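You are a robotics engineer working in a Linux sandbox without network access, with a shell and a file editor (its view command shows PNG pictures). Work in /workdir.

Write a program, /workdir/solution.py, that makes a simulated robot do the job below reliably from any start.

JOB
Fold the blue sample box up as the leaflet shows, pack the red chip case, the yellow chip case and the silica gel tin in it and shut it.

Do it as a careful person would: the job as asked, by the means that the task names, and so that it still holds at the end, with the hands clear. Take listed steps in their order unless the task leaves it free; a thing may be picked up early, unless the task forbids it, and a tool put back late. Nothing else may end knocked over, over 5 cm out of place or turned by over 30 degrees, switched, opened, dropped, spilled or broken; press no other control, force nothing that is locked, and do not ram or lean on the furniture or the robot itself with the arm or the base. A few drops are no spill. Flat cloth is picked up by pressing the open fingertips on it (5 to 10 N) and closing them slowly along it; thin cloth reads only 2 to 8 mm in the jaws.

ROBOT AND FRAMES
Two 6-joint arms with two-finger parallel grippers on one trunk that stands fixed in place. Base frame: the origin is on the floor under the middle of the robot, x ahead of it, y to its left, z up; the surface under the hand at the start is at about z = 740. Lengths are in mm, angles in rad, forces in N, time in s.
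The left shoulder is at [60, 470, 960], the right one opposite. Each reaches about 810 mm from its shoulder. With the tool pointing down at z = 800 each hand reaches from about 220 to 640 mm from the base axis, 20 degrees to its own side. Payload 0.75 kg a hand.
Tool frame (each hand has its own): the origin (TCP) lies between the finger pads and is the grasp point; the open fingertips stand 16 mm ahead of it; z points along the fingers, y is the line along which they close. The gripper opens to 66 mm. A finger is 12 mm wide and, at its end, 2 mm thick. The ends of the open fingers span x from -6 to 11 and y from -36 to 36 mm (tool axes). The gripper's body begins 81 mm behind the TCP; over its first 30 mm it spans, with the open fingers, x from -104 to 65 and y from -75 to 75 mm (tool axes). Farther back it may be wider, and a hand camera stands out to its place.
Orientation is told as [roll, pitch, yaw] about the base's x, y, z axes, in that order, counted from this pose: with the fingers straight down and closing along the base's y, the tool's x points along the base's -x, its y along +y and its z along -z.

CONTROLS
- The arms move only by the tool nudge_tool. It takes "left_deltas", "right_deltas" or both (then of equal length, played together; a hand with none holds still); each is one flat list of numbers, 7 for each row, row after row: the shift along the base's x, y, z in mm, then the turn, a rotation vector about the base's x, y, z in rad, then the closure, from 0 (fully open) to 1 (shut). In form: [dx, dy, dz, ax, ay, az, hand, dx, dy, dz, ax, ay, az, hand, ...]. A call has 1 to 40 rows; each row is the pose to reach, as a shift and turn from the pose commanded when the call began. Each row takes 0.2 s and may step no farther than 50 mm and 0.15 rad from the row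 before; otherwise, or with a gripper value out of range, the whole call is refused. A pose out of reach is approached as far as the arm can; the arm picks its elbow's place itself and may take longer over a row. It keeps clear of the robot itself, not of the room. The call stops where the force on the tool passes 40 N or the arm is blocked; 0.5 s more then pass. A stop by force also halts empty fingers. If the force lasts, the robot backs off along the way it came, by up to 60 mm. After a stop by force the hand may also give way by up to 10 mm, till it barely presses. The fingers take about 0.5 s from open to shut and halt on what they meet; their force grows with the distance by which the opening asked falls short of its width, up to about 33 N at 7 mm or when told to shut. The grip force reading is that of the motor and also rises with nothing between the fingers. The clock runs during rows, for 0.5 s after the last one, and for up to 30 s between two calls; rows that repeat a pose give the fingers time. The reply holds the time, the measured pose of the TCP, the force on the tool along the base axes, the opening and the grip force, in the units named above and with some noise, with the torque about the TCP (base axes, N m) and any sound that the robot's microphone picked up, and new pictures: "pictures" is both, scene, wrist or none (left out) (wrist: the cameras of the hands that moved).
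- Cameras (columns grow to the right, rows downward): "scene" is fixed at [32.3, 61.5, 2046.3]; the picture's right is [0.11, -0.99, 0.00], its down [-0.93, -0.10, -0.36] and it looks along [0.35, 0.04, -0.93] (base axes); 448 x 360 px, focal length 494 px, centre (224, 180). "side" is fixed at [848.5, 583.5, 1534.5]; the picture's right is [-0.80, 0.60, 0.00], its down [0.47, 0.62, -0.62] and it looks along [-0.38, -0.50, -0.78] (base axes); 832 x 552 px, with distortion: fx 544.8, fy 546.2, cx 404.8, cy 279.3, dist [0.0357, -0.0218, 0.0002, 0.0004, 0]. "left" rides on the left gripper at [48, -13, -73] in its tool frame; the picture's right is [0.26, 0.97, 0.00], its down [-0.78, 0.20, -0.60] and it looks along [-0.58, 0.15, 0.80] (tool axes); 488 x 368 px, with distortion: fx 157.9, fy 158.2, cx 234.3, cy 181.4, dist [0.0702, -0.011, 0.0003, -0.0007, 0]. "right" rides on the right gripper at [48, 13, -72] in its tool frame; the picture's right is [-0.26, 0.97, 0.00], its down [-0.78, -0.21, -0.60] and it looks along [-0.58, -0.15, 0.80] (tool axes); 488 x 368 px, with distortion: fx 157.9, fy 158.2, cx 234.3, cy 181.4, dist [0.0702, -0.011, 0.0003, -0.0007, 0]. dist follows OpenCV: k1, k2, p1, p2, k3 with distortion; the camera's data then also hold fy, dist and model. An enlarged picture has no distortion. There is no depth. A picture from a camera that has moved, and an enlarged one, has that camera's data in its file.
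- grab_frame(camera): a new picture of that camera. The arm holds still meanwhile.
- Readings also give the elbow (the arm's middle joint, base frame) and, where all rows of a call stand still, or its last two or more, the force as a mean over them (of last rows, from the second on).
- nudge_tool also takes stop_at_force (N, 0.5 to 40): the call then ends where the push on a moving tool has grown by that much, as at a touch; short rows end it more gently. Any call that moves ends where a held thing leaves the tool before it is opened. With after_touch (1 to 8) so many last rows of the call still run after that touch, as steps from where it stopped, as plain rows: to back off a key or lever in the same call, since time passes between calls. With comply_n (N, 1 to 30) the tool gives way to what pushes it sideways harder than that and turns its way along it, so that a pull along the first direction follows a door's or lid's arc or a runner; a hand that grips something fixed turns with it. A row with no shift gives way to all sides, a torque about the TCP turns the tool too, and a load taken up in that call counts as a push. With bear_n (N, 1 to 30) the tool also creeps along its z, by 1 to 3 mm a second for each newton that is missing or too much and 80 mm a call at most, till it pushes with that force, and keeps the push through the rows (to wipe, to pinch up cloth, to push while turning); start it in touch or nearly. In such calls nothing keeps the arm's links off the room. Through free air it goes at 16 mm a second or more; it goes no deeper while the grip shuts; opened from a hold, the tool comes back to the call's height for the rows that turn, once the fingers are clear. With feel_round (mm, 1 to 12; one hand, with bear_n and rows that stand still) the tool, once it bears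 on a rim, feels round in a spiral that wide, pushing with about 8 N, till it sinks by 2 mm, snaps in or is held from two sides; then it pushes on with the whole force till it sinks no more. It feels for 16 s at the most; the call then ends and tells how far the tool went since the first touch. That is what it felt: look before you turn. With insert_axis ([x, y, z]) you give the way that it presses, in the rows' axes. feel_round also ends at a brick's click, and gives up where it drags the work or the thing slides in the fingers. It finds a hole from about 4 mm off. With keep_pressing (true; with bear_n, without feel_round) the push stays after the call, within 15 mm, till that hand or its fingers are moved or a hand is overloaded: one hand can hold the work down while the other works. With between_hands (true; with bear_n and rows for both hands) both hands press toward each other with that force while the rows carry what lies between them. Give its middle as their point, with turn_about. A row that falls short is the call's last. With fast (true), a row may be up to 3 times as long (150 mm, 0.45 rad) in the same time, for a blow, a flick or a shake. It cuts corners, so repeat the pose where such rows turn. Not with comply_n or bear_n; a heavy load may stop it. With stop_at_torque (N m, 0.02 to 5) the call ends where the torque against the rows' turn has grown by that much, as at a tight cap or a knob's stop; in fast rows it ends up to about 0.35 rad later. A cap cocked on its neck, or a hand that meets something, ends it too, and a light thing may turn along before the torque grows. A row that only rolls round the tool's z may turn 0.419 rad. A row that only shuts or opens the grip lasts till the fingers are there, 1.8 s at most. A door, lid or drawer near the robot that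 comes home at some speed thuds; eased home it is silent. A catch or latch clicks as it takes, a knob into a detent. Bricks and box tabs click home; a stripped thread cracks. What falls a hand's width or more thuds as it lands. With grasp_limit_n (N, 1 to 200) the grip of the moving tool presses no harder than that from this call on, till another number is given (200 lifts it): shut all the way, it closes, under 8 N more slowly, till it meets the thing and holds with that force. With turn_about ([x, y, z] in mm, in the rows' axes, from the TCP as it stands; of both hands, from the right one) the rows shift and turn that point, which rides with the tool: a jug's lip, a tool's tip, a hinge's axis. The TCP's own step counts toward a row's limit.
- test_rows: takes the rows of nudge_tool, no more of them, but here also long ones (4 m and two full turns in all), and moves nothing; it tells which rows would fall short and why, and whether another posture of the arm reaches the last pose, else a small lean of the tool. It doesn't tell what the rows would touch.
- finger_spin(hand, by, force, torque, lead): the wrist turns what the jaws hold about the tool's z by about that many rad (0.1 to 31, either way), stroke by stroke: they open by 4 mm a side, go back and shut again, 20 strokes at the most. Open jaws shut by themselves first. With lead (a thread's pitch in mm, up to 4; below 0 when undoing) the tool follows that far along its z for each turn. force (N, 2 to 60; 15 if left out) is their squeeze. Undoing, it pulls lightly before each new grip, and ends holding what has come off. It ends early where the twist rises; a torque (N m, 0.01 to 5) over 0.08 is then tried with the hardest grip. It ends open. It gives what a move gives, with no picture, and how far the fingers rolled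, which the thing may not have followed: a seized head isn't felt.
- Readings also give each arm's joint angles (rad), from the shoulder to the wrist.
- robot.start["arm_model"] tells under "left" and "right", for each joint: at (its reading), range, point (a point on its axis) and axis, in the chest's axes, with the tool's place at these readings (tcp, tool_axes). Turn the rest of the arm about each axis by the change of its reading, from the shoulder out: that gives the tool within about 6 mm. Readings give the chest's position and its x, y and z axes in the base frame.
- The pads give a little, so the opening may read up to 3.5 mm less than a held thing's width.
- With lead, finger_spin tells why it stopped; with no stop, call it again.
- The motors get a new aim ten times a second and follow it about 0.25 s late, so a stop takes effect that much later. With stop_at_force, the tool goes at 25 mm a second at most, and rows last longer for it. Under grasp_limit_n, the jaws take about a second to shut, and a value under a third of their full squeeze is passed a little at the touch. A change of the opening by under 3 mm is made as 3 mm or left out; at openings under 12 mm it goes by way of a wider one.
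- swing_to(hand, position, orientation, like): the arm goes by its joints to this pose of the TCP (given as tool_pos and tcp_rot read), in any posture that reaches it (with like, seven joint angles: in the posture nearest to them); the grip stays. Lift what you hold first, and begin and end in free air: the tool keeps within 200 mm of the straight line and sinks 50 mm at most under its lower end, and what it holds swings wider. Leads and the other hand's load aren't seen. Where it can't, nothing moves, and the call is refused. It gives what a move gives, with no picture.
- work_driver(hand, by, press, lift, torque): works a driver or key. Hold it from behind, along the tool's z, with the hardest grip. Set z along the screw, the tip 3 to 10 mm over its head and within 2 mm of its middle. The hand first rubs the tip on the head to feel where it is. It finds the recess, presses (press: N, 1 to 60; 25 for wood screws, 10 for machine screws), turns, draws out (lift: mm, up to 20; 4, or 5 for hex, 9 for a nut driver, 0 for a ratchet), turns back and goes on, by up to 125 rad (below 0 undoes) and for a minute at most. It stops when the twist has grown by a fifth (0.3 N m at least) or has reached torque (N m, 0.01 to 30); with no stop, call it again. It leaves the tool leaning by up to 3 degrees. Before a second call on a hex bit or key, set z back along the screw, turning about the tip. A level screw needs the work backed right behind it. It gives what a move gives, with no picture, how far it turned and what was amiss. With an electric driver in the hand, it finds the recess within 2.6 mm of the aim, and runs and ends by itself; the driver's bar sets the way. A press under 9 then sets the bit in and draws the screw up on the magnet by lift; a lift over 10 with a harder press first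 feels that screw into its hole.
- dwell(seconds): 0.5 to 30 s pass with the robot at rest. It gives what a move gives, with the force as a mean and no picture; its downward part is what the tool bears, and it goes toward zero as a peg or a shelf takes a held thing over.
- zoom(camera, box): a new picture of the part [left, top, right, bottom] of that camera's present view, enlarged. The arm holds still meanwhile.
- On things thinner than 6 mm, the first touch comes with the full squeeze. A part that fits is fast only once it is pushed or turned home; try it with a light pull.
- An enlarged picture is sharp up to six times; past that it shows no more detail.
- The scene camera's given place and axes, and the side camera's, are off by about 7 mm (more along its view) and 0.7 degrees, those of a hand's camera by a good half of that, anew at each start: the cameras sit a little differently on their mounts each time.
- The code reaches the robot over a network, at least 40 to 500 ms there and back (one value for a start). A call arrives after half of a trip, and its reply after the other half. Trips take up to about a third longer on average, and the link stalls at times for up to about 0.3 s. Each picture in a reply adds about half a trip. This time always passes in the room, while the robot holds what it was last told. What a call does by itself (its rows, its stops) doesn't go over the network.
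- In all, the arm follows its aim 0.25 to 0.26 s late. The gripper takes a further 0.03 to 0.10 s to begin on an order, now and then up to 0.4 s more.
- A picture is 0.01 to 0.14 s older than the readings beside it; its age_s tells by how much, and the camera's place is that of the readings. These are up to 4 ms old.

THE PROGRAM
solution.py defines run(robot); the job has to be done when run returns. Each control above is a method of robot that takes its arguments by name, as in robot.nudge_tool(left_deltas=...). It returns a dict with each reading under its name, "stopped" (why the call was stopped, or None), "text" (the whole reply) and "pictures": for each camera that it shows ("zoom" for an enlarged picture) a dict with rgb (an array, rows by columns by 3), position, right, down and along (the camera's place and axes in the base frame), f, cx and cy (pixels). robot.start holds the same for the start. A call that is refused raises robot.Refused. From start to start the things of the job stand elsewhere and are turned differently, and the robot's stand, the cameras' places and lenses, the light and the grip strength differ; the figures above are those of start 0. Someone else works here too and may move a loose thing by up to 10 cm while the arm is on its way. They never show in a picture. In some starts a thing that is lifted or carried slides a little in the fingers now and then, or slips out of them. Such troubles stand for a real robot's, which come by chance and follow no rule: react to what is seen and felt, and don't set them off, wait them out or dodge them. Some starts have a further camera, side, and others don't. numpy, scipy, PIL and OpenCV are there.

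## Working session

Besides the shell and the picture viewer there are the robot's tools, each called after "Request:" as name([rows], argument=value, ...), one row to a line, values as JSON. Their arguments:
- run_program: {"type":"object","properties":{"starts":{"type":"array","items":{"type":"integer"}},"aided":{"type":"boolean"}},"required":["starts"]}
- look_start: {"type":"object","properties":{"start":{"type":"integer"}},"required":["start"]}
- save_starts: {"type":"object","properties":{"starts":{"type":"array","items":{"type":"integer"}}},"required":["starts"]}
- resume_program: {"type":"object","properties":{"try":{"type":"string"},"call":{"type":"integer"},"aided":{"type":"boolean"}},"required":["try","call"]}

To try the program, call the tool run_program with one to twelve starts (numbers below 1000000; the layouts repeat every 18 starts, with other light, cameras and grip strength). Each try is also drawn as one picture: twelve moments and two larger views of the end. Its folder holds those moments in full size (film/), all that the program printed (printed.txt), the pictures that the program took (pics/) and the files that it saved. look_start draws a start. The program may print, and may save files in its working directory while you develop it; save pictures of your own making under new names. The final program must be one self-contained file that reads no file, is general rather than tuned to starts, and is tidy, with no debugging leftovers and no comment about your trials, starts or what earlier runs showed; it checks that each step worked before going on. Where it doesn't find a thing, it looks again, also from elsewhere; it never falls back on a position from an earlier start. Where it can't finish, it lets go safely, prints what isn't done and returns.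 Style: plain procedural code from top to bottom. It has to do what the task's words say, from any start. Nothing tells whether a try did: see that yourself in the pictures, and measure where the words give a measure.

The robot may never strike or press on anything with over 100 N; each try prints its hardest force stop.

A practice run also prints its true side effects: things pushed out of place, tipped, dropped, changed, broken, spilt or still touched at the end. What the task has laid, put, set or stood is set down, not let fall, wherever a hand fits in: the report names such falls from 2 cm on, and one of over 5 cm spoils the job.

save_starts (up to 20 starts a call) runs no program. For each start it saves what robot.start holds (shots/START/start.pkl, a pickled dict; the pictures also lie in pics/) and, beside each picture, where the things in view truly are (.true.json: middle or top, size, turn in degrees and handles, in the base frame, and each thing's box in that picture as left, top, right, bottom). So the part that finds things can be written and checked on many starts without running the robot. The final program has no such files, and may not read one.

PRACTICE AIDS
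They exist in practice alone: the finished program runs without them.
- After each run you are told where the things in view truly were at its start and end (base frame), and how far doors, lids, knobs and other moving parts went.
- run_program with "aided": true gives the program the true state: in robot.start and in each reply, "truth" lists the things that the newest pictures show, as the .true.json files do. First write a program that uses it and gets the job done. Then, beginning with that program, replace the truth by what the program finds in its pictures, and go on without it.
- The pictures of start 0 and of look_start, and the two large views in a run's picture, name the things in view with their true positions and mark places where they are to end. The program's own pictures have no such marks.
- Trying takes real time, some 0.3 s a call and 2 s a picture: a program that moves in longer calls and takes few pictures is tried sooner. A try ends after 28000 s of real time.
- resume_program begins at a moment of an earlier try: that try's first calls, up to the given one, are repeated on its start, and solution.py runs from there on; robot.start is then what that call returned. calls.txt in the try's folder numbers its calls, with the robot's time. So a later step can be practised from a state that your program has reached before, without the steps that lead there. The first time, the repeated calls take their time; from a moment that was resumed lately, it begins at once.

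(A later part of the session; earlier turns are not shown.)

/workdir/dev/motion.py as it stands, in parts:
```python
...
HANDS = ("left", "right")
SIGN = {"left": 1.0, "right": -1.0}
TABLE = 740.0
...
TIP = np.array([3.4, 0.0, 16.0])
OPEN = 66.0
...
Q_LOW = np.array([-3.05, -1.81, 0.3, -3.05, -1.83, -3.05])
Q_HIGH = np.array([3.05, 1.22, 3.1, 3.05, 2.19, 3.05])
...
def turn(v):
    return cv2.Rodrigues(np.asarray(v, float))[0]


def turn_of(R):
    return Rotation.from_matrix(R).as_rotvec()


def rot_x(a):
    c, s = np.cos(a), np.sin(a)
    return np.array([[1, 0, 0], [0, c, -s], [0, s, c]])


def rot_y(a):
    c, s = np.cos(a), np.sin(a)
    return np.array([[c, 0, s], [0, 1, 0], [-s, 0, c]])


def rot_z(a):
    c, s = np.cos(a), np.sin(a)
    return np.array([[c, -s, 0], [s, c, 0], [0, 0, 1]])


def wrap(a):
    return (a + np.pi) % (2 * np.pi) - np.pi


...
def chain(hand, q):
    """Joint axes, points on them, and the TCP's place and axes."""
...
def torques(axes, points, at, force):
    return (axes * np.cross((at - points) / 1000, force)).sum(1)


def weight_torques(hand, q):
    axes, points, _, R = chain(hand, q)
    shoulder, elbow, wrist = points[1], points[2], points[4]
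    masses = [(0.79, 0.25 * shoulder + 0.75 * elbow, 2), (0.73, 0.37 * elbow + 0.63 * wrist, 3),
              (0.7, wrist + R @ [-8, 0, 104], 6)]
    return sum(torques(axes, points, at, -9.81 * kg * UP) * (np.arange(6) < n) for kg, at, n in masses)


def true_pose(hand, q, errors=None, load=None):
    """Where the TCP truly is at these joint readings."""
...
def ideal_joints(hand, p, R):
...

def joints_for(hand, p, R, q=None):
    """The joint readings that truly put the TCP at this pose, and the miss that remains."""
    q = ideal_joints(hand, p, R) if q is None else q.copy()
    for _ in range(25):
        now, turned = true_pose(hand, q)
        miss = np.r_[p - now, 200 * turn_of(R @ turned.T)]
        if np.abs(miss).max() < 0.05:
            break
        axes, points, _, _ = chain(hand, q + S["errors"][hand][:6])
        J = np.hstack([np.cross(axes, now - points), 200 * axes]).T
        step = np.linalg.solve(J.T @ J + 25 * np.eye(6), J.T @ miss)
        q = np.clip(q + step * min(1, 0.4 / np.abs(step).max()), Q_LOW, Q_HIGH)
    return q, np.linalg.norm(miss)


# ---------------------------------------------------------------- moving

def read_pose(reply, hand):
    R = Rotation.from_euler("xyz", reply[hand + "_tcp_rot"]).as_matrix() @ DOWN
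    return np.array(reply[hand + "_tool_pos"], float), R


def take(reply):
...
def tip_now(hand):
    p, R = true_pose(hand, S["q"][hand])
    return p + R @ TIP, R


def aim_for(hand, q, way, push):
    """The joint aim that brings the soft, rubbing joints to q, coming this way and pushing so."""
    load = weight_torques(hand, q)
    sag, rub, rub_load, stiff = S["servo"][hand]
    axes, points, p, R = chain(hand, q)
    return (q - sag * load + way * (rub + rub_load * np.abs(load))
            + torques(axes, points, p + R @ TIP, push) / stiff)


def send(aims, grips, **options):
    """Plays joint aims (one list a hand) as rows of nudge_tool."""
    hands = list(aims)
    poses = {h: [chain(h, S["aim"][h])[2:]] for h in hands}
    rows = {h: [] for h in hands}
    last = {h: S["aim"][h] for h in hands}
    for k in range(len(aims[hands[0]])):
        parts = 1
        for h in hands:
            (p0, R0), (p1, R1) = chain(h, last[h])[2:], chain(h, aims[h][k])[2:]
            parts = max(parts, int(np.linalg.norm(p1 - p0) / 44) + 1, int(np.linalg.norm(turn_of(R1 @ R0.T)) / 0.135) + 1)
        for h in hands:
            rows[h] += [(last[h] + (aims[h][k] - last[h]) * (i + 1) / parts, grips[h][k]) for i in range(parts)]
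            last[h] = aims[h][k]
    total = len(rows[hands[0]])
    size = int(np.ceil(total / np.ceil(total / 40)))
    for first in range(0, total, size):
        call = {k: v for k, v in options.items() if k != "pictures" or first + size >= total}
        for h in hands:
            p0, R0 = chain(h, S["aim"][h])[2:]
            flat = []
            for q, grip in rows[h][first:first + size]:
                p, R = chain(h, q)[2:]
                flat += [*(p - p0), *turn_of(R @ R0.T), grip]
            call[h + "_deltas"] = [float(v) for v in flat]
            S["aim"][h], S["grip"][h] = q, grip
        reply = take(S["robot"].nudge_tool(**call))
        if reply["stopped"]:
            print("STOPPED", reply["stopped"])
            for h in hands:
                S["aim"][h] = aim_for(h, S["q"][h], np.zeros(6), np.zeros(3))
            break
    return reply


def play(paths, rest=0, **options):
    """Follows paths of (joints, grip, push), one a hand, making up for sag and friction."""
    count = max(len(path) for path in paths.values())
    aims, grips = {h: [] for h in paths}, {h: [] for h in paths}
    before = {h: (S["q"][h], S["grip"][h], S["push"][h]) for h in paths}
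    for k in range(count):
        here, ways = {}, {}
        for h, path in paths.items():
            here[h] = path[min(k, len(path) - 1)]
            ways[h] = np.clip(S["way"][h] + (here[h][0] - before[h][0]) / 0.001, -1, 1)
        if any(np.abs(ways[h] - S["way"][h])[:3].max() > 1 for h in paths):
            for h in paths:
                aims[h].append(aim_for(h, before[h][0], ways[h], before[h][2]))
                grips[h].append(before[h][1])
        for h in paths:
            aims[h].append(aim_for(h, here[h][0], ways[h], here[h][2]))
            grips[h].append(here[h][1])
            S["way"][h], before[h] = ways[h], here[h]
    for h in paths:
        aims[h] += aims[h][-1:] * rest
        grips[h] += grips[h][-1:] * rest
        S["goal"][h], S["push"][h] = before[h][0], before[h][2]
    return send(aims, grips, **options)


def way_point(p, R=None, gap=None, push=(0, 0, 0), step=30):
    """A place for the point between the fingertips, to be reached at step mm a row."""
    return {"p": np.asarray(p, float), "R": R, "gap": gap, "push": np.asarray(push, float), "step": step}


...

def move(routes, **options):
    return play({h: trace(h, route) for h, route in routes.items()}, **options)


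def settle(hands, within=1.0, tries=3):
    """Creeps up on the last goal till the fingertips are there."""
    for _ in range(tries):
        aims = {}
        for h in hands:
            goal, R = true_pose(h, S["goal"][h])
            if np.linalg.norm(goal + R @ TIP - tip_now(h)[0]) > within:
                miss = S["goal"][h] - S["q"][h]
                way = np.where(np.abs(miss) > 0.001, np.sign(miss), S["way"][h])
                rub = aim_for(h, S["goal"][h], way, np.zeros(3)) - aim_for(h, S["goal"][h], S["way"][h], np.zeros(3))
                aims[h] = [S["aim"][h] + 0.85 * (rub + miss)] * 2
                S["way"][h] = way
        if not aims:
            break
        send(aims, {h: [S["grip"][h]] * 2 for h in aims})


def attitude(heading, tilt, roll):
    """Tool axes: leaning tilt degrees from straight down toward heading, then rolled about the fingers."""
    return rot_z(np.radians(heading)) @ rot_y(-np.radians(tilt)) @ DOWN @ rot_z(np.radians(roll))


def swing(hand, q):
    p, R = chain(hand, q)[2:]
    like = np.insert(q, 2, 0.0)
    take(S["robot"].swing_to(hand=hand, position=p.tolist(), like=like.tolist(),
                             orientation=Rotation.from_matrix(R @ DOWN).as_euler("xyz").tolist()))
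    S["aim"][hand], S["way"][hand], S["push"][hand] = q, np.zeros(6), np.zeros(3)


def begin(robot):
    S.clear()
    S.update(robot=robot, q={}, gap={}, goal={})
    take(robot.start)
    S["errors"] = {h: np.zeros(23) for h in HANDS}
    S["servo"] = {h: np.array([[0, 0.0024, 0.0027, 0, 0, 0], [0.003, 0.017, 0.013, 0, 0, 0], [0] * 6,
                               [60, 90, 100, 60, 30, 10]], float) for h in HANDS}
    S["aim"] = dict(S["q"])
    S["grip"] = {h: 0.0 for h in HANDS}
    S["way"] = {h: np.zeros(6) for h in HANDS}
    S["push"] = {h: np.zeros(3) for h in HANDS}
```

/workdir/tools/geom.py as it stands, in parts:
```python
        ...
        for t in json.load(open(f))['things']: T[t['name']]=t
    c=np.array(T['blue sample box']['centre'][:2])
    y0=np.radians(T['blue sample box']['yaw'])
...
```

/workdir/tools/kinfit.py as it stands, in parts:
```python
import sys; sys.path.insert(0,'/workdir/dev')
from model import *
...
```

```bash
cd /workdir; python3 - <<'E'
import re
s=open('dev/motion.py').read()
s=s.replace('''    sag, rub, rub_load, stiff = S["servo"][hand]
''','')
s=s.replace('''    return (q - sag * load + way * (rub + rub_load * np.abs(load))
            + torques(axes, points, p + R @ TIP, push) / stiff)''','''    return (q - SAG * load + way * (RUB + RUB_LOAD * np.abs(load))
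            + torques(axes, points, p + R @ TIP, push) / STIFF)''')
s=re.sub(r'    S\["servo"\] = .*?\n.*?\n','',s)
s=s.replace('S = {}\n','''SAG = np.array([0, 0.00276, 0.0023, 0.006, 0.008, 0])
RUB = np.array([0.002, 0.003, 0.0027, 0.002, 0.003, 0.002])
RUB_LOAD = np.array([0, 0.0016, 0.0015, 0, 0, 0])
STIFF = np.array([200.0, 360, 430, 160, 120, 30])
S = {}
''')
open('dev/motion.py','w').write(s)
E
cat > dev/vision.py <<'E'
from motion import *

# ---------------------------------------------------------------- the box's model
# Box frame: origin under the middle of the floor panel, u across, v toward the lid, z up.

CARD = 2.7


def both_halves(half):
    return half + [(-u, v) for u, v in half[::-1]]


def make_panels():
    """name, parent, a point of the crease, the crease's axis, outline in the flat blank."""
    panels = [
        ("floor", None, (0, 0), (1, 0), both_halves([(81.5, -86.6), (81.5, 86.6)])),
        ("front", "floor", (0, -86.6), (-1, 0), both_halves([(81.5, -86.6), (83.1, -92), (83.1, -137.6)])),
        ("top", "front", (0, -137.6), (-1, 0), both_halves([(78.7, -137.6), (78.5, -144.4)])),
        ("inner", "top", (0, -144.4), (-1, 0),
         both_halves([(78.5, -144.4), (75, -192), (63, -192), (60, -195), (30, -195), (27, -192)])),
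        ("back", "floor", (0, 86.6), (1, 0), both_halves([(81.5, 86.6), (81.5, 137.5)])),
        ("lid", "back", (0, 137.5), (1, 0), both_halves([(77.8, 137.5), (77.8, 300.4)])),
        ("flap", "lid", (0, 300.4), (1, 0), both_halves([(72, 300.4), (60.2, 342)]))]
    wing = [(77, 143.8), (85.7, 145.4), (93.5, 150.5), (103, 160.6), (111.7, 174), (120.1, 190.7), (120.1, 276), (77, 293)]
    ear = [(84.8, 83.2), (84.8, 141.5), (120.2, 141.5), (130.6, 121.5), (130.6, 83.2)]
    for s, tag in ((-1, "-"), (1, "+")):
        panels += [
            ("side" + tag, "floor", (81.5 * s, 0), (0, -s),
             [(u * s, v) for u, v in [(81.5, -83.2), (132.7, -83.2), (132.7, 83.2), (81.5, 83.2)]]),
            ("front ear" + tag, "side" + tag, (0, -83.2), (-1, 0), [(u * s, -v) for u, v in ear]),
            ("back ear" + tag, "side" + tag, (0, 83.2), (1, 0), [(u * s, v) for u, v in ear]),
            ("wing" + tag, "lid", (77 * s, 0), (0, -s), [(u * s, v) for u, v in wing])]
    return panels


PANELS = make_panels()
PART = {panel[0]: i for i, panel in enumerate(PANELS)}


def make_rim():
    """Points along the panels' outlines: panel, place, outward direction."""
    rim = []
    for i, panel in enumerate(PANELS):
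        poly = np.array(panel[4], float)
        sense = np.sign(cv2.contourArea(poly.astype(np.float32), True))
        for a, b in zip(poly, np.roll(poly, -1, 0)):
            length = np.linalg.norm(b - a)
            if length > 7:
                d = (b - a) / length
                for t in np.linspace(1.5, length - 1.5, 2 * max(1, int(length / 6)) + 1)[1::2]:
                    rim.append([i, *(a + d * t), CARD / 2, sense * d[1], -sense * d[0], 0])
    rim = np.array(rim)
    return rim[:, 0].astype(int), rim[:, 1:4], rim[:, 4:7]


RIM_PANEL, RIM_AT, RIM_OUT = make_rim()


def panel_frames(box):
    """box = x, y, yaw and the fold of each panel after the floor; gives each panel's turn and shift."""
    Rs, ts = [rot_z(box[2])], [np.array([box[0], box[1], TABLE])]
    for i, (_, parent, at, axis, _) in enumerate(PANELS[1:], 1):
        Q = rot_x(axis[0] * box[2 + i]) if axis[0] else rot_y(axis[1] * box[2 + i])
        pivot = np.array([*at, CARD / 2])
        Rs.append(Rs[PART[parent]] @ Q)
        ts.append(ts[PART[parent]] + Rs[PART[parent]] @ (pivot - Q @ pivot))
    return np.array(Rs), np.array(ts)


def on_panel(box, name, u, v, lift=0.0):
    Rs, ts = panel_frames(box)
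    return Rs[PART[name]] @ [u, v, CARD / 2 + lift] + ts[PART[name]]


def box_hulls(box):
    Rs, ts = panel_frames(box)
    return [np.array([[u, v, CARD / 2] for u, v in panel[4]]) @ R.T + t for panel, R, t in zip(PANELS, Rs, ts)]


def block(xs, ys, zs):
    return np.array([[x, y, z] for x in xs for y in ys for z in zs], float)


def hand_hulls(hand, p, R, gap):
    """Convex pieces of the gripper, the two fingers first."""
    finger = np.vstack([block((-2, 9), (0, 2), (16,)), block((-27, 28), (3, 23), (-45,)), block((-22, 22), (5, 25), (-81,))])
    pieces = [(finger + [0, gap / 2, 0]) * [1, s, 1] for s in (1, -1)]
    pieces += [block((-24, 24), (-75, 75), (-81, -115)), block((20, 63), np.array([-13, 13]) - 13 * SIGN[hand], (-64, -92)),
               block((-106, -20), (-22, 22), (-84, -135)), block((-30, 30), (-30, 30), (-115, -220))]
    return [piece @ R.T + p for piece in pieces]


def arm_hulls(hand, q, gap):
    points = chain(hand, q + S["errors"][hand][:6])[1] + S["errors"][hand][12:15]
    cube = block((-28, 28), (-28, 28), (-28, 28))
    return hand_hulls(hand, *true_pose(hand, q), gap) + [np.vstack([cube + points[2], cube + points[4]]),
                                                         np.vstack([1.5 * cube + points[1], 1.5 * cube + points[2]])]


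# ---------------------------------------------------------------- pictures

def make_view(name, picture, reply):
    """A picture without distortion, with all that is needed to place its camera."""
    rgb, f = picture["rgb"], picture["f"]
    if "dist" in picture:
        K = np.array([[f, 0, picture["cx"] - 0.5], [0, picture.get("fy", f), picture["cy"] - 0.5], [0, 0, 1]])
        ideal = K.copy()
        ideal[1, 1] = f
        maps = cv2.initUndistortRectifyMap(K, np.asarray(picture["dist"], float), None, ideal, rgb.shape[1::-1], cv2.CV_32FC1)
        rgb = cv2.remap(rgb, *maps, cv2.INTER_CUBIC)
    U, _, V = np.linalg.svd(np.column_stack([picture[k] for k in ("right", "down", "along")]))
    view = {"name": name, "rgb": rgb, "f": f, "centre": np.array([picture["cx"], picture["cy"]]) - 0.5,
            "read": (np.array(picture["position"], float), U @ V), "q": dict(S["q"]), "gap": dict(S["gap"])}
    if name in HANDS:
        view["load"] = weight_torques(name, S["q"][name])
    return view


def camera_of(view, errors=None):
    """The camera's true place and axes."""
    name, (at, axes) = view["name"], view["read"]
    e = S["errors"][name] if errors is None else errors
    if name not in HANDS:
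        return at + e[:3], turn(e[3:]) @ axes
    p0, R0 = chain(name, view["q"][name])[2:]
    p, R = true_pose(name, view["q"][name], e, view["load"])
    return p + R @ (R0.T @ (at - p0) + e[17:20]), R @ turn(e[20:23]) @ R0.T @ axes


def project(view, camera, points):
    local = (np.atleast_2d(points) - camera[0]) @ camera[1]
    return view["centre"] + view["f"] * local[:, :2] / np.maximum(local[:, 2:], 1e-3)


def paint(mask, view, camera, points, value=1, convex=True):
    local = (points - camera[0]) @ camera[1]
    near = 12.0
    if local[:, 2].min() < near:
        ahead, behind = local[local[:, 2] >= near], local[local[:, 2] < near]
        cuts = [a + (b - a) * (a[2] - near) / (a[2] - b[2]) for a in ahead for b in behind]
        local, convex = np.array(list(ahead) + cuts), True
    if len(local) > 2:
        px = np.round(8 * (view["centre"] + view["f"] * local[:, :2] / local[:, 2:])).astype(np.int32)
        cv2.fillPoly(mask, [cv2.convexHull(px) if convex else px], value, shift=3)


def robot_mask(view, camera, margin=2):
    mask = np.zeros(view["rgb"].shape[:2], np.uint8)
    for hand in HANDS:
        hulls = arm_hulls(hand, view["q"][hand], view["gap"][hand])
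        for hull in hulls[:2] if hand == view["name"] else hulls:
            paint(mask, view, camera, hull)
    return cv2.dilate(mask, np.ones((2 * margin + 1,) * 2, np.uint8))


def sample(image, px, fill=0.0, order=1):
    return map_coordinates(image, [px[..., 1], px[..., 0]], order=order, cval=fill)


def colours(view):
    """How blue and how bright each pixel is."""
    if "blue" not in view:
        rgb = cv2.GaussianBlur(view["rgb"].astype(np.float32), (0, 0), 0.7)
        view["blue"], view["bright"] = rgb[..., 2] - rgb[..., 0], rgb.mean(2)
    return view["blue"], view["bright"]


def find_edges(view, camera, box, reach):
    """Matches the model's outline with the places where the picture's blue ends, within reach pixels."""
    Rs, ts = panel_frames(box)
    R, t = Rs[RIM_PANEL], ts[RIM_PANEL]
    local = RIM_AT.copy()
    facing = ((camera[0] - np.einsum("nij,nj->ni", R, local) - t) * R[:, :, 2]).sum(1)
    local[:, 2] += np.sign(facing) * CARD / 2
    world, out = np.einsum("nij,nj->ni", R, local) + t, np.einsum("nij,nj->ni", R, RIM_OUT)
    px = project(view, camera, world)
    along = project(view, camera, world + np.cross(out, R[:, :, 2])) - px
    normal = along[:, ::-1] * [1, -1] / (np.linalg.norm(along, axis=1)[:, None] + 1e-9)
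    normal *= np.sign(((project(view, camera, world + out) - px) * normal).sum(1))[:, None]
    depth = (world - camera[0]) @ camera[1][:, 2]
    model = np.zeros(view["rgb"].shape[:2], np.uint8)
    for hull in box_hulls(box):
        paint(model, view, camera, hull, convex=False)
    scale = view["f"] / np.maximum(depth, 20)
    clear = (depth > 20) & (np.abs(facing) > 0.12 * np.linalg.norm(world - camera[0], axis=1))
    for gap in (2.0 + 1.0 * scale, 3.0 + 3.5 * scale):
        clear &= sample(model, px + gap[:, None] * normal, 1, 0) == 0
    index = np.flatnonzero(clear)
    px, normal = px[index], normal[index]
    steps = np.arange(-reach - 3, reach + 3.01, 0.5)
    line = px[:, None] + steps[None, :, None] * normal[:, None]
    blue, bright = (sample(image, line, np.nan) for image in colours(view))
    hidden = sample(robot_mask(view, camera), line, 1, 0)
    with np.errstate(invalid="ignore"):
        good = ((blue[:, :-12] > 12 + 0.12 * bright[:, :-12]) & (blue[:, 12:] < 0.45 * blue[:, :-12])
                & (bright[:, 12:] > 0.45 * bright[:, :-12]) & (hidden[:, 12:] + hidden[:, :-12] == 0))
    drop = np.where(good, np.nan_to_num(blue[:, 4:-8] - blue[:, 8:-4]), 0)
    best = (drop * (1 - 0.5 * np.abs(steps[6:-6]) / reach)).argmax(1)
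    rows = np.arange(len(index))
    found = (drop[rows, best] > 6) & (best > 0) & (best < drop.shape[1] - 1)
    near = np.clip(best[:, None] + np.arange(-3, 4), 0, drop.shape[1] - 1)
    weight = np.maximum(drop[rows[:, None], near] - 0.5 * drop[rows, best][:, None], 0) + 1e-9
    shift = (weight * steps[6:-6][near]).sum(1) / weight.sum(1)
    return {"panel": RIM_PANEL[index][found], "local": local[index][found], "normal": normal[found],
            "px": (px + shift[:, None] * normal)[found], "sought": int((hidden[:, len(steps) // 2] == 0).sum())}


def edge_misses(view, camera, frames, edges):
    world = np.einsum("nij,nj->ni", frames[0][edges["panel"]], edges["local"]) + frames[1][edges["panel"]]
    return ((project(view, camera, world) - edges["px"]) * edges["normal"]).sum(1)


def fit_edges(views, start, spread, unpack, reaches, guess=None):
    """Robust least squares over the values that unpack(view, x) turns into a camera and a box."""
    x = (start if guess is None else guess).copy()
    for reach in reaches:
        edges = [find_edges(view, *unpack(view, x), reach) for view in views]
        slopes = []
        for view, e in zip(views, edges):
            def misses(y):
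                camera, box = unpack(view, y)
                return edge_misses(view, camera, panel_frames(box), e)
            r = misses(x)
            J = np.zeros((len(r), len(x)))
            for i in view.get("uses", np.flatnonzero(spread)):
                y = x.copy()
                y[i] += 0.01 * spread[i]
                J[:, i] = (misses(y) - r) / 0.01
            slopes.append((r, J))
        r, J = np.concatenate([s[0] for s in slopes]), np.vstack([s[1] for s in slopes])
        prior = np.divide(x - start, spread, out=np.zeros(len(x)), where=spread > 0)
        step = np.zeros(len(x))
        for _ in range(6):
            w = 1 / (1 + ((r + J @ step) / (0.3 * reach)) ** 2) / (0.5 * reach) ** 2
            H = J.T @ (J * w[:, None]) + np.eye(len(x))
            step = -np.linalg.solve(H, J.T @ (w * r) + prior)
        x += step * spread
    agree = np.sum(np.abs(r + J @ step) < 1.2) / max(1, sum(e["sought"] for e in edges))
    return x, spread * np.sqrt(np.diag(np.linalg.inv(H))), agree


def views_of(reply):
    return [make_view(name, picture, reply) for name, picture in reply["pictures"].items()]


def grab(name):
    reply = take(S["robot"].grab_frame(camera=name))
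    return make_view(name, reply["pictures"][name], reply)


def zoom_on(name, points, margin):
    """An enlarged picture of a fixed camera that holds these points."""
    wide = S["wide"][name]
    camera = camera_of(wide)
    px = project(wide, camera, points)
    pad = margin * wide["f"] / np.linalg.norm(np.mean(points, 0) - camera[0])
    size = np.array(wide["rgb"].shape[1::-1], float)
    low, high = np.clip(px.min(0) - pad, 0, size - 20), np.clip(px.max(0) + pad, 20, size)
    reply = take(S["robot"].zoom(camera=name, box=[float(v) for v in (*low, *high)]))
    return make_view(name, reply["pictures"]["zoom"], reply)


def table_map(view, image, xs, ys, z=TABLE):
    """The picture as it lies on a level plane: rows along x, columns along y."""
    X, Y = np.meshgrid(xs, ys, indexing="ij")
    px = project(view, camera_of(view), np.column_stack([X.ravel(), Y.ravel(), np.full(X.size, z)]))
    px = px.reshape(*X.shape, 2).astype(np.float32)
    return cv2.remap(image, px[..., 0], px[..., 1], cv2.INTER_LINEAR)


def search_box(view, box):
    """Tries all places and turns of the box, folded as given, on the blue of a view from above."""
    cell, half = 4.0, 95
    xs, ys = np.arange(250 - half * cell, 680 + half * cell, cell), np.arange(-400 - half * cell, 400 + half * cell, cell)
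    blue, bright = colours(view)
    score = np.where(blue > 12 + 0.12 * bright, 1, -1).astype(np.float32) * (robot_mask(view, camera_of(view)) == 0)
    plan = table_map(view, score, xs, ys)
    best = (-np.inf, None)
    for yaw in np.radians(np.arange(0, 360, 3)):
        shape = np.zeros((2 * half + 1,) * 2, np.uint8)
        for hull in box_hulls(np.r_[0, 0, yaw, box[3:]]):
            cv2.fillPoly(shape, [np.round(hull[:, 1::-1] / cell + half).astype(np.int32)], 1)
        pattern = 2.0 * shape - cv2.dilate(shape, np.ones((11, 11), np.uint8))
        match = cv2.matchTemplate(plan, pattern.astype(np.float32), cv2.TM_CCORR) / np.abs(pattern).sum()
        i, j = np.unravel_index(match.argmax(), match.shape)
        if match[i, j] > best[0]:
            best = (match[i, j], np.r_[xs[i + half], ys[j + half], yaw, box[3:]])
    return best


# ---------------------------------------------------------------- calibration

ARM_SPREAD = np.r_[0.02, 0.02, 0.02, 0.05, 0.05, 0.05, 0, 0.001, 0.003, 0.005, 0.005, 0, 8, 8, 6, 0.008, 0.008,
                   2, 2, 2, 0.006, 0.006, 0.006]
CAMERA_SPREAD = np.r_[6, 6, 8, 0.01, 0.01, 0.01]


def calibrate(views, box):
    """Fits the errors of the arms and of all cameras, and the blank's place, to views of the flat blank."""
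    names = sorted({view["name"] for view in views})
    spreads = [ARM_SPREAD if name in HANDS else CAMERA_SPREAD for name in names]
    ends = np.cumsum([3] + [len(s) for s in spreads])
    span = {name: slice(a, b) for name, a, b in zip(names, ends, ends[1:])}
    spread = np.concatenate([[30, 30, 0.1]] + spreads)
    for view in views:
        view["uses"] = [i for i in np.r_[0:3, span[view["name"]]] if spread[i] > 0]

    def unpack(view, x):
        return camera_of(view, x[span[view["name"]]]), np.r_[x[:3], box[3:]]
    x, _, agree = fit_edges(views, np.r_[box[:3], np.zeros(len(spread) - 3)], spread, unpack, (28, 22, 16, 10, 6, 4, 2, 2))
    for name in names:
        S["errors"][name] = x[span[name]]
    for view in views:
        del view["uses"]
    return np.r_[x[:3], box[3:]], agree
E
cat > dev/dbg.py <<'E'
from vision import *
import pickle,os,json
np.set_printoptions(suppress=True,precision=1,linewidth=200)
def overlay(view,box,name=None,scale=2,edges=None):
    cam=camera_of(view); im=cv2.resize(view['rgb'],None,fx=scale,fy=scale,interpolation=cv2.INTER_CUBIC)
    Rs,ts=panel_frames(box); W=np.einsum('nij,nj->ni',Rs[RIM_PANEL],RIM_AT)+ts[RIM_PANEL]
    for u,v in (project(view,cam,W)+0.5)*scale:
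        if abs(u)<5e3 and abs(v)<5e3: cv2.circle(im,(int(u),int(v)),1,(255,0,0),-1)
    if edges is not None:
        for u,v in (edges['px']+0.5)*scale: cv2.circle(im,(int(u),int(v)),1,(0,255,0),-1)
    if name: cv2.imwrite(name,im[...,::-1])
    return im
def truth_of(r=None):
    r=r or S['reply']; return {t['name'].replace('blue sample box ',''):t for t in r.get('truth',[])}
def angles(r=None):
    T=truth_of(r); b=T.get('blue sample box',{})
    return str(b.get('centre'))+str(b.get('yaw'))+' t'+str(b.get('tilt'))+' '+' '.join(f"{''.join(w[0] if i<len(n.split())-1 else w for i,w in enumerate(n.split()))}={t['now']:.0f}" for n,t in sorted(T.items()) if 'now' in t and abs(t['now'])>0.5)
def report(tag=''):
    r=S['reply']; s=f"{tag} t={r['time']:.0f}"
    for h in HANDS:
        if h in S['goal']:
            g,R=true_pose(h,S['goal'][h]); p=tip_now(h)[0]
            s+=f" | {h[0]} {p-[0,0,TABLE]} e{p-g-R@TIP} F{np.array(r[h+'_ft_force'])} g{S['gap'][h]}"
    print(s,'|',angles() if 'truth' in r else '')
def save_state(name='state.pkl'):
    pickle.dump({k:v for k,v in S.items() if k not in('robot',)},open(name,'wb'))
def load_state(robot,path):
    S.clear(); S.update(pickle.load(open(path,'rb'))); S['robot']=robot; take(robot.start)
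def ncall():
    return S['robot'].n
class Counter:
    def __init__(s,robot,n=0): s.r=robot; s.n=n; s.start=robot.start; s.Refused=robot.Refused
    def __getattr__(s,k):
        f=getattr(s.r,k)
        def g(**a): s.n+=1; return f(**a)
        return g
def checkpoint(tag):
    S['n']=ncall(); save_state(f'cp_{tag}.pkl'); print(f'CHECKPOINT {tag} call {S["n"]} t={S["reply"]["time"]}')
def resume(robot,path):
    load_state(robot,path); S['robot']=Counter(robot,S['n'])
E
cat > dev/setup_.py <<'E'
from vision import *
FLAT = np.zeros(len(PANELS) + 2)


def park(hands=HANDS):
    routes = {}
    for h in hands:
        p = tip_now(h)[0]
        routes[h] = [way_point([p[0], p[1], max(p[2], 900)], step=40),
                     way_point([300, 400 * SIGN[h], 1000], attitude(-15 * SIGN[h], 10, 0), step=45)]
    move(routes)


def survey():
    S["wide"] = {v["name"]: v for v in views_of(S["robot"].start) if v["name"] not in HANDS}
    for name in S["wide"]:
        S["errors"][name] = np.zeros(6)
    for h in HANDS:
        swing(h, ideal_joints(h, np.array([300, 400 * SIGN[h], 1020.]), attitude(-15 * SIGN[h], 10, 0)))
    score, box = search_box(grab("scene"), FLAT)
    print("blank", score, box[:3])
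    views = [zoom_on(name, np.vstack(box_hulls(box)), 50) for name in S["wide"]]
    middle = on_panel(box, "floor", 0, 70)
    looks = [(-40, 150, 170, -40, 10, 0), (-50, 90, 110, -50, 25, 0), (-20, 110, 100, -90, 35, 60), (20, 120, 100, -85, 35, -50),
             (-70, 140, 100, -5, 30, -60), (-60, 150, 90, -20, 25, 100), (-10, 150, 90, -55, 40, -120), (-50, 170, 80, -55, 45, 60)]
    for dx, dy, dz, heading, tilt, roll in looks:
        routes = {h: [way_point([middle[0] + dx, np.clip(middle[1], -120, 120) + dy * SIGN[h], TABLE + dz],
                                attitude(heading * SIGN[h], tilt, roll * SIGN[h]), step=40)] for h in HANDS}
        views += views_of(move(routes, rest=2, pictures="wrist"))
    S["box"], agree = calibrate(views, box)
    print("calibrated", agree, S["box"][:3])
    return views
E
cat > solution.py <<'E'
import sys,pickle,time; sys.path.insert(0,'/workdir/dev')
from dbg import *
from setup_ import *
def run(robot):
    begin(Counter(robot))
    t=time.time()
    views=survey(); print('real',time.time()-t)
    for k,e in S['errors'].items(): print(k,np.degrees(e[:12]) if k in HANDS else e[:3],e[12:15],e[17:20])
    for i,v in enumerate(views): overlay(v,S['box'],f'ov{i:02d}.png',1)
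    pickle.dump(views,open('views.pkl','wb'))
    checkpoint('cal')
    b=S['box']
    for h,p in (('left',[330,330,0]),('right',[300,-230,0])):
        p=np.array(p)+[0,0,TABLE]; R=attitude(-35*SIGN[h],25,0)
        move({h:[way_point(p+[0,0,80],R,0),way_point(p+[0,0,12],step=15)]}); report('above')
        settle([h]); report('settled')
        for z in (8,4,2,0,-2,-4,-8,-12,-16,-8,0,4,8):
            move({h:[way_point(p+[0,0,z],step=5)]},rest=1); report(z)
        move({h:[way_point(p+[0,0,80],R,0)]})
E
```

```text
(no output)
```

Request:
run_program(starts=[0], aided=true)

```text
start 0: the program crashed; ended at 58 s after 18 calls; force stops 0; side effects: none; picture: runs/007_start0/film.png
truly, at the start (base frame, mm): blue sample box middle [434.0, 20.0, 741.0], turned -3.0 degrees; red chip case middle [616.0, -199.0, 749.0], turned -67.0 degrees; blue sample box inside top [434.0, 22.0, 743.0], turned -3.0 degrees; yellow chip case middle [430.0, -234.0, 749.0], turned 151.0 degrees; silica gel tin middle [633.0, 447.0, 748.0], turned -105.0 degrees; blue sample box left front ear middle [322.0, -87.0, 741.0], turned to -0.0 degrees (shut 90.0, open 0.0); blue sample box left lid wing middle [347.0, 247.0, 741.0], turned to 0.0 degrees (shut 90.0, open 0.0); blue sample box wall top middle [428.0, -121.0, 741.0], turned to -0.0 degrees (shut 90.0, open 0.0); blue sample box inner wall middle [426.0, -149.0, 741.0], turned to -0.0 degrees (shut 90.0, open 0.0); blue sample box front wall middle [429.0, -92.0, 741.0], turned to -0.0 degrees (shut 90.0, open 0.0); blue sample box left back ear middle [332.0, 137.0, 741.0], turned to 0.0 degrees (shut 90.0, open 0.0); blue sample box lid middle [443.0, 239.0, 741.0], turned to 0.0 degrees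 (shut 90.0, open 0.0); blue sample box back wall middle [439.0, 132.0, 741.0], turned to -0.0 degrees (shut 90.0, open 0.0); blue sample box left side middle [327.0, 25.0, 741.0], turned to -0.0 degrees (shut 90.0, open 0.0); blue sample box lid flap middle [448.0, 342.0, 741.0], turned to 0.0 degrees (shut 90.0, open 0.0); blue sample box right lid wing middle [540.0, 238.0, 741.0], turned to 0.0 degrees (shut 90.0, open 0.0)
truly, at the end (base frame, mm): blue sample box middle [434.0, 20.0, 741.0], turned -3.0 degrees; red chip case middle [616.0, -199.0, 749.0], turned -67.0 degrees; blue sample box inside top [434.0, 22.0, 743.0], turned -3.0 degrees; yellow chip case middle [430.0, -234.0, 749.0], turned 151.0 degrees; silica gel tin middle [633.0, 447.0, 748.0], turned -105.0 degrees; blue sample box front wall middle [429.0, -92.0, 741.0], turned to -0.0 degrees (shut 90.0, open 0.0); blue sample box wall top middle [428.0, -121.0, 741.0], turned to -0.0 degrees (shut 90.0, open 0.0); blue sample box inner wall middle [426.0, -149.0, 741.0], turned to -0.0 degrees (shut 90.0, open 0.0); blue sample box left front ear middle [322.0, -87.0, 741.0], turned to -0.0 degrees (shut 90.0, open 0.0); blue sample box left side middle [327.0, 25.0, 741.0], turned to -0.0 degrees (shut 90.0, open 0.0); blue sample box right front ear middle [536.0, -97.0, 741.0], turned to -0.0 degrees (shut 90.0, open 0.0); blue sample box right side middle [541.0, 16.0, 741.0], turned to -0.0 degrees (shut 90.0, open 0.0); blue sample box back wall middle [439.0, 132.0, 741.0], turned to -0.0 degrees (shut 90.0, open 0.0); blue sample box left back ear middle [332.0, 137.0, 741.0], turned to 0.0 degrees (shut 90.0, open 0.0); blue sample box lid flap middle [448.0, 342.0, 741.0], turned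 to 0.0 degrees (shut 90.0, open 0.0); blue sample box right back ear middle [546.0, 127.0, 741.0], turned to 0.0 degrees (shut 90.0, open 0.0)
truly, parts that move: blue sample box left front ear turns from 90 (shut) to 0 (open) degrees: -0 at the start, -0 to -0 on the way, -0 at the end; blue sample box left lid wing turns from 90 (shut) to 0 (open) degrees: 0 at the start, 0 to 0 on the way, 0 at the end; blue sample box wall top turns from 90 (shut) to 0 (open) degrees: -0 at the start, -0 to -0 on the way, -0 at the end; blue sample box inner wall turns from 90 (shut) to 0 (open) degrees: -0 at the start, -0 to -0 on the way, -0 at the end; blue sample box front wall turns from 90 (shut) to 0 (open) degrees: -0 at the start, -0 to -0 on the way, -0 at the end; blue sample box left back ear turns from 90 (shut) to 0 (open) degrees: 0 at the start, 0 to 0 on the way, 0 at the end; blue sample box lid turns from 90 (shut) to 0 (open) degrees: 0 at the start, 0 to 0 on the way, 0 at the end; blue sample box back wall turns from 90 (shut) to 0 (open) degrees: -0 at the start, -0 to -0 on the way, -0 at the end
. 272. 821.] 246.8 [ 0.3  0.2  2.6 -3.   0.5  2.3]
REACH left [412. 266. 820.] 246.3 [ 0.3  0.2  2.6 -3.   0.5  2.4]
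REACH left [408. 260. 820.] 244.6 [ 0.3  0.2  2.6 -3.   0.6  2.5]
REACH right [428. -71. 825.] 9.6 [ 0.8  0.5  1.9  1.4  0.1 -3. ]
REACH right [424. -73. 824.] 21.1 [ 0.8  0.5  1.9  1.5  0.1 -3. ]
REACH right [420. -75. 823.] 34.1 [ 0.8  0.5  1.9  1.7  0.1 -3. ]
REACH right [416. -77. 822.] 47.5 [ 0.8  0.5  2.   1.9  0.1 -3. ]
REACH right [412. -78. 821.] 59.9 [ 0.8  0.5  2.   2.1  0.1 -3. ]
REACH right [408. -80. 820.] 70.2 [ 0.8  0.4  2.   2.2  0.1 -3. ]
calibrated 0.9346672111065741 [433.4  21.8   6.2]
real 39.29529166221619
left [ 0.7 -0.1 -0.2 -3.1  2.8 -1.7  0.  -0.   0.1  0.1 -0.1  0. ] [ 6.9 -3.6 -2.7] [-1.   1.1 -2.7]
right [ 0.4 -0.1  0.3 -0.8  0.4 -4.   0.  -0.   0.1 -0.1 -0.   0. ] [4.6 3.5 0.5] [-1.1 -2.4 -0.2]
scene [ -8.5   2.1 -21.6] [] []
side [ 2.5 -1.3 -5.3] [] []
CHECKPOINT cal call 13 t=47.5
REACH left [368. 342. 822.] 16.6 [ 0.4 -0.   2.6 -3.  -0.   2.9]
above t=53 | l [330.3 328.8  47.9] e[ 0.4 -1.2 35.9] F[-0.2  0.2 -0.1] g0.0 | r [405.6 -76.3  79.6] e[-0.6 -0.2  0.9] F[ 1.3  2.6 -2.7] g65.9 | [434.0, 20.0, 741.0]-3.0 t0 
settled t=58 | l [267.1 534.7  85.9] e[-62.8 204.7  73.9] F[-1.2  0.   1.7] g0.0 | r [405.6 -76.4  80.2] e[-0.5 -0.3  1.5] F[ 1.5  0.6 -1.6] g65.9 | [434.0, 20.0, 741.0]-3.0 t0 
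Traceback (most recent call last):
  File "solution.py", line 18, in run
    move({h:[way_point(p+[0,0,z],step=5)]},rest=1); report(z)
    ~~~~^^^^^^^^^^^^^^^^^^^^^^^^^^^^^^^^^^^^^^^^^^
  File "/workdir/dev/motion.py", line 247, in move
    return play({h: trace(h, route) for h, route in routes.items()}, **options)
  File "/workdir/dev/motion.py", line 217, in play
    return send(aims, grips, **options)
  File "/workdir/dev/motion.py", line 186, in send
    reply = take(S["robot"].nudge_tool(**call))
                 ~~~~~~~~~~~~~~~~~~~~~^^^^^^^^
  File "/workdir/dev/dbg.py", line 35, in g
    def g(**a): s.n+=1; return f(**a)
                               ~^^^^^
Refused: row 1 steps farther than a row can; nothing moved
```

```bash
cd /workdir; python3 - <<'E'
s=open('dev/motion.py').read()
a=s.index('def joints_for'); b=s.index('# ---------------------------------------------------------------- moving')
s=s[:a]+'''def joints_for(hand, tip, R, q, hold=0.0):
    """The joint readings that truly put the fingertips here; hold resists changes of the wrist's joints from q."""
    start, q = q, q.copy()
    damping = np.array([3, 3, 3, hold, 3, hold]) ** 2
    for _ in range(20):
        p, turned = true_pose(hand, q)
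        now = p + turned @ TIP
        miss = np.r_[tip - now, 40 * turn_of(R @ turned.T)]
        axes, points, _, _ = chain(hand, q + S["errors"][hand][:6])
        J = np.hstack([np.cross(axes, now - points), 40 * axes]).T
        step = np.linalg.solve(J.T @ J + np.diag(damping) + np.eye(6), J.T @ miss + damping * (start - q) * (hold > 0))
        q = np.clip(q + step * min(1, 0.4 / (np.abs(step).max() + 1e-9)), Q_LOW, Q_HIGH)
        if np.abs(step).max() < 2e-4:
            break
    return q, np.linalg.norm(miss[:3])


def posture(hand, tip, R, near):
    """Of the wrist's two postures for this pose, the one that is nearer and clear of the joints' ends."""
    q = ideal_joints(hand, tip - R @ TIP, R)
    options = [q, np.r_[q[:3], wrap(q[3] + np.pi), -q[4], wrap(q[5] + np.pi)]]
    costs = [np.abs(o - near)[3:].sum() + 12 * np.maximum(np.abs(o[[3, 5]]) - 2.3, 0).sum() + 99 * (o[4] < -1.6) for o in options]
    return joints_for(hand, tip, R, np.clip(options[int(np.argmin(costs))], Q_LOW, Q_HIGH), 2.0)[0]


def reach_with(hand, tip, q):
    """Puts the fingertips here by the first three joints alone."""
    q = q.copy()
    for _ in range(12):
        p, R = true_pose(hand, q)
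        axes, points, _, _ = chain(hand, q)
        J = np.cross(axes[:3], p + R @ TIP - points[:3]).T
        step = np.linalg.solve(J.T @ J + 900 * np.eye(3), J.T @ (tip - p - R @ TIP))
        q[:3] = np.clip(q[:3] + step, Q_LOW[:3], Q_HIGH[:3])
        if np.abs(step).max() < 2e-4:
            break
    return q


'''+s[b:]
a=s.index('def way_point'); b=s.index('def move(')
s=s[:a]+'''def to(p, R=None, gap=None, push=(0, 0, 0), step=30, free=False):
    """A way point for the point between the fingertips, step mm a row; a free move turns the wrist joint by joint."""
    return {"p": np.asarray(p, float), "R": R, "gap": gap, "push": np.asarray(push, float), "step": step, "free": free}


def trace(hand, route):
    q, grip, push = S["q"][hand], S["grip"][hand], S["push"][hand]
    p, R = tip_now(hand)
    path = []
    for w in route:
        R1 = R if w["R"] is None else w["R"]
        grip1 = grip if w["gap"] is None else float(np.clip(1 - w["gap"] / OPEN, 0, 1))
        q0, q1 = q, posture(hand, w["p"], R1, q) if w["free"] else q
        swing = turn_of(R1 @ R.T)
        n = max(1, int(max(np.linalg.norm(w["p"] - p) / w["step"], np.linalg.norm(swing) / min(0.125, 0.015 * w["step"]),
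                           np.abs(q1 - q0).max() / 0.2, np.linalg.norm(w["push"] - push) / 2.5, abs(grip1 - grip) * 3) + 0.99))
        for t in np.arange(1, n + 1) / n:
            if w["free"]:
                q = reach_with(hand, p + (w["p"] - p) * t, np.r_[q[:3], (q0 + (q1 - q0) * t)[3:]])
            else:
                q, miss = joints_for(hand, p + (w["p"] - p) * t, turn(swing * t) @ R, q, 8.0)
                if miss > 2:
                    print("REACH", hand, np.round(p + (w["p"] - p) * t), round(miss, 1), np.round(q, 2))
            path.append((q, grip + (grip1 - grip) * t, push + (w["push"] - push) * t))
        p, R, grip, push = w["p"], R1, grip1, w["push"]
    return path


'''+s[b:]
s=s.replace('''    poses = {h: [chain(h, S["aim"][h])[2:]] for h in hands}
''','')
s=s.replace('''        parts = 1
        for h in hands:
            (p0, R0), (p1, R1) = chain(h, last[h])[2:], chain(h, aims[h][k])[2:]
            parts = max(parts, int(np.linalg.norm(p1 - p0) / 44) + 1, int(np.linalg.norm(turn_of(R1 @ R0.T)) / 0.135) + 1)
        for h in hands:
            rows[h] += [(last[h] + (aims[h][k] - last[h]) * (i + 1) / parts, grips[h][k]) for i in range(parts)]
            last[h] = aims[h][k]
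''','''        legs = {}
        for h in hands:
            (p0, R0), last[h] = last[h], chain(h, aims[h][k])[2:]
            legs[h] = (p0, R0, last[h][0] - p0, turn_of(last[h][1] @ R0.T))
        parts = 1 + int(max(max(np.linalg.norm(leg[2]) / 49, np.linalg.norm(leg[3]) / 0.145) for leg in legs.values()))
        for h, (p0, R0, shift, swing) in legs.items():
            rows[h] += [(p0 + shift * t, turn(swing * t) @ R0, grips[h][k]) for t in np.arange(1, parts + 1) / parts]
''')
s=s.replace('''            p0, R0 = chain(h, S["aim"][h])[2:]
            flat = []
            for q, grip in rows[h][first:first + size]:
                p, R = chain(h, q)[2:]
''','''            p0, R0 = S["aim"][h]
            flat = []
            for p, R, grip in rows[h][first:first + size]:
''')
s=s.replace('S["aim"][h], S["grip"][h] = q, grip','S["aim"][h], S["grip"][h] = (p, R), grip')
s=s.replace('S["aim"][h] = aim_for(h, S["q"][h], np.zeros(6), np.zeros(3))','S["aim"][h] = chain(h, aim_for(h, S["q"][h], np.zeros(6), np.zeros(3)))[2:]')
s=s.replace('''        S["goal"][h], S["push"][h] = before[h][0], before[h][2]
''','''        p, R = true_pose(h, before[h][0])
        S["goal"][h], S["push"][h] = (p + R @ TIP, R), before[h][2]
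''')
a=s.index('def settle'); b=s.index('def attitude')
s=s[:a]+'''def settle(hands, within=1.0, tries=3):
    """Creeps up on the last goal till the fingertips are there."""
    extra = {h: np.zeros(3) for h in hands}
    for _ in range(tries):
        aims = {}
        for h in hands:
            miss = S["goal"][h][0] - tip_now(h)[0]
            if np.linalg.norm(miss) > within:
                q = reach_with(h, S["goal"][h][0], S["q"][h])
                S["way"][h] = np.where(np.abs(q - S["q"][h]) > 0.0007, np.sign(q - S["q"][h]), 0.5 * S["way"][h])
                aims[h] = [aim_for(h, reach_with(h, S["goal"][h][0] + extra[h], q), S["way"][h], S["push"][h])] * 2
                extra[h] += 0.6 * miss
        if not aims:
            break
        send(aims, {h: [S["grip"][h]] * 2 for h in aims})


'''+s[b:]
s=s.replace('S["aim"][hand], S["way"][hand], S["push"][hand] = q,','S["aim"][hand], S["way"][hand], S["push"][hand] = (p, R),')
s=s.replace('S["aim"] = dict(S["q"])','S["aim"] = {h: read_pose(robot.start, h) for h in HANDS}')
open('dev/motion.py','w').write(s)
s=open('dev/setup_.py').read()
s=s.replace('way_point(','to(').replace('roll * SIGN[h]), step=40)','roll * SIGN[h]), step=40, free=True)').replace('10, 0), step=45)','10, 0), step=45, free=True)')
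s=s.replace('''(-40, 150, 170, -40, 10, 0), (-50, 90, 110, -50, 25, 0), (-20, 110, 100, -90, 35, 60), (20, 120, 100, -85, 35, -50),
             (-70, 140, 100, -5, 30, -60), (-60, 150, 90, -20, 25, 100), (-10, 150, 90, -55, 40, -120), (-50, 170, 80, -55, 45, 60)]''',
'''(-40, 150, 170, -40, 5, 0), (-50, 90, 110, -50, 20, 0), (-20, 110, 100, -95, 35, 60), (20, 120, 100, -90, 35, -50),
             (-40, 150, 90, -50, 10, -110), (-70, 140, 100, 0, 35, -60), (-60, 150, 90, -10, 30, 60), (-50, 150, 80, -50, 5, 100)]''')
open('dev/setup_.py','w').write(s)
s=open('dev/dbg.py').read()
s=s.replace("g,R=true_pose(h,S['goal'][h]); p=tip_now(h)[0]","g,R=S['goal'][h]; p=tip_now(h)[0]").replace("e{p-g-R@TIP}","e{p-g}")
open('dev/dbg.py','w').write(s)
E
cat > solution.py <<'E'
import sys,pickle,time; sys.path.insert(0,'/workdir/dev')
from dbg import *
from setup_ import *
def run(robot):
    begin(Counter(robot))
    views=survey()
    for k,e in S['errors'].items(): print(k,np.degrees(e[:12]) if k in HANDS else e[:3],e[12:15],e[17:20])
    for i,v in enumerate(views): overlay(v,S['box'],f'ov{i:02d}.png',1)
    pickle.dump(views,open('views.pkl','wb'))
    park(); grab('scene')
    checkpoint('cal')
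    b=S['box']
    for h,p,R in (('left',[290,330,0],attitude(-35,0,0)),('right',[540,-150,0],attitude(90,35,0))):
        p=np.array(p)+[0,0,TABLE]
        move({h:[to(p+[0,0,80],R,0,free=True),to(p+[0,0,12],step=15)]}); report('above')
        settle([h]); report('settled')
        for z in (8,4,2,0,-2,-4,-8,-12,-16,-8,0,4,8):
            move({h:[to(p+[0,0,z],step=5)]},rest=1); report(z)
        move({h:[to(p+[0,0,80],R,0)]})
E
```

```text
(no output)
```

Request:
run_program(starts=[0], aided=true)

```text
start 0: the program crashed; ended at 49 s after 15 calls; force stops 0; side effects: none; picture: runs/008_start0/film.png
truly, at the start (base frame, mm): blue sample box middle [434.0, 20.0, 741.0], turned -3.0 degrees; red chip case middle [616.0, -199.0, 749.0], turned -67.0 degrees; blue sample box inside top [434.0, 22.0, 743.0], turned -3.0 degrees; yellow chip case middle [430.0, -234.0, 749.0], turned 151.0 degrees; silica gel tin middle [633.0, 447.0, 748.0], turned -105.0 degrees; blue sample box left front ear middle [322.0, -87.0, 741.0], turned to -0.0 degrees (shut 90.0, open 0.0); blue sample box left lid wing middle [347.0, 247.0, 741.0], turned to 0.0 degrees (shut 90.0, open 0.0); blue sample box wall top middle [428.0, -121.0, 741.0], turned to -0.0 degrees (shut 90.0, open 0.0); blue sample box inner wall middle [426.0, -149.0, 741.0], turned to -0.0 degrees (shut 90.0, open 0.0); blue sample box front wall middle [429.0, -92.0, 741.0], turned to -0.0 degrees (shut 90.0, open 0.0); blue sample box left back ear middle [332.0, 137.0, 741.0], turned to 0.0 degrees (shut 90.0, open 0.0); blue sample box lid middle [443.0, 239.0, 741.0], turned to 0.0 degrees (shut 90.0, open 0.0); blue sample box back wall middle [439.0, 132.0, 741.0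], turned to -0.0 degrees (shut 90.0, open 0.0); blue sample box left side middle [327.0, 25.0, 741.0], turned to -0.0 degrees (shut 90.0, open 0.0); blue sample box lid flap middle [448.0, 342.0, 741.0], turned to 0.0 degrees (shut 90.0, open 0.0); blue sample box right lid wing middle [540.0, 238.0, 741.0], turned to 0.0 degrees (shut 90.0, open 0.0)
truly, at the end (base frame, mm): blue sample box middle [434.0, 20.0, 741.0], turned -3.0 degrees; red chip case middle [616.0, -199.0, 749.0], turned -67.0 degrees; blue sample box inside top [434.0, 22.0, 743.0], turned -3.0 degrees; yellow chip case middle [430.0, -234.0, 749.0], turned 151.0 degrees; silica gel tin middle [633.0, 447.0, 748.0], turned -105.0 degrees; blue sample box lid flap middle [448.0, 342.0, 741.0], turned to 0.0 degrees (shut 90.0, open 0.0); blue sample box left lid wing middle [347.0, 247.0, 741.0], turned to 0.0 degrees (shut 90.0, open 0.0); blue sample box lid middle [443.0, 239.0, 741.0], turned to 0.0 degrees (shut 90.0, open 0.0); blue sample box left back ear middle [332.0, 137.0, 741.0], turned to 0.0 degrees (shut 90.0, open 0.0); blue sample box inner wall middle [426.0, -149.0, 741.0], turned to -0.0 degrees (shut 90.0, open 0.0); blue sample box right lid wing middle [540.0, 238.0, 741.0], turned to 0.0 degrees (shut 90.0, open 0.0); blue sample box back wall middle [439.0, 132.0, 741.0], turned to -0.0 degrees (shut 90.0, open 0.0); blue sample box wall top middle [428.0, -121.0, 741.0], turned to -0.0 degrees (shut 90.0, open 0.0); blue sample box left front ear middle [322.0, -87.0, 741.0], turned to -0.0 degrees (shut 90.0, open 0.0); blue sample box front wall middle [429.0, -92.0, 741.0], turned to -0.0 degrees (shut 90.0, open 0.0)
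truly, parts that move: blue sample box left front ear turns from 90 (shut) to 0 (open) degrees: -0 at the start, -0 to -0 on the way, -0 at the end; blue sample box left lid wing turns from 90 (shut) to 0 (open) degrees: 0 at the start, 0 to 0 on the way, 0 at the end; blue sample box wall top turns from 90 (shut) to 0 (open) degrees: -0 at the start, -0 to -0 on the way, -0 at the end; blue sample box inner wall turns from 90 (shut) to 0 (open) degrees: -0 at the start, -0 to -0 on the way, -0 at the end; blue sample box front wall turns from 90 (shut) to 0 (open) degrees: -0 at the start, -0 to -0 on the way, -0 at the end; blue sample box left back ear turns from 90 (shut) to 0 (open) degrees: 0 at the start, 0 to 0 on the way, 0 at the end; blue sample box lid turns from 90 (shut) to 0 (open) degrees: 0 at the start, 0 to 0 on the way, 0 at the end; blue sample box back wall turns from 90 (shut) to 0 (open) degrees: -0 at the start, -0 to -0 on the way, -0 at the end
blank 0.9482327194425207 [454.   20.    6.2]
calibrated 0.9168425495989869 [433.1  22.5   6.2]
left [ 0.4 -0.6  0.4 -3.2  2.8 -2.   0.   0.  -0.  -0.   0.4  0. ] [ 6.5 -4.4 -3.6] [-1.3  1.  -2.3]
right [ 0.4 -0.   0.3 -0.8  0.5 -4.   0.   0.   0.  -0.  -0.1  0. ] [ 3.8  3.3 -0.1] [-1.4 -2.2 -0.9]
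scene [ -8.6   2.5 -21.6] [] []
side [ 2.6 -1.  -5.3] [] []
Traceback (most recent call last):
  File "solution.py", line 11, in run
    checkpoint('cal')
    ~~~~~~~~~~^^^^^^^
  File "/workdir/dev/dbg.py", line 38, in checkpoint
    S['n']=ncall(); save_state(f'cp_{tag}.pkl'); print(f'CHECKPOINT {tag} call {S["n"]} t={S["reply"]["time"]}')
                                                                                           ~~~~~~~~~~^^^^^^^^
KeyError: 'time'
```

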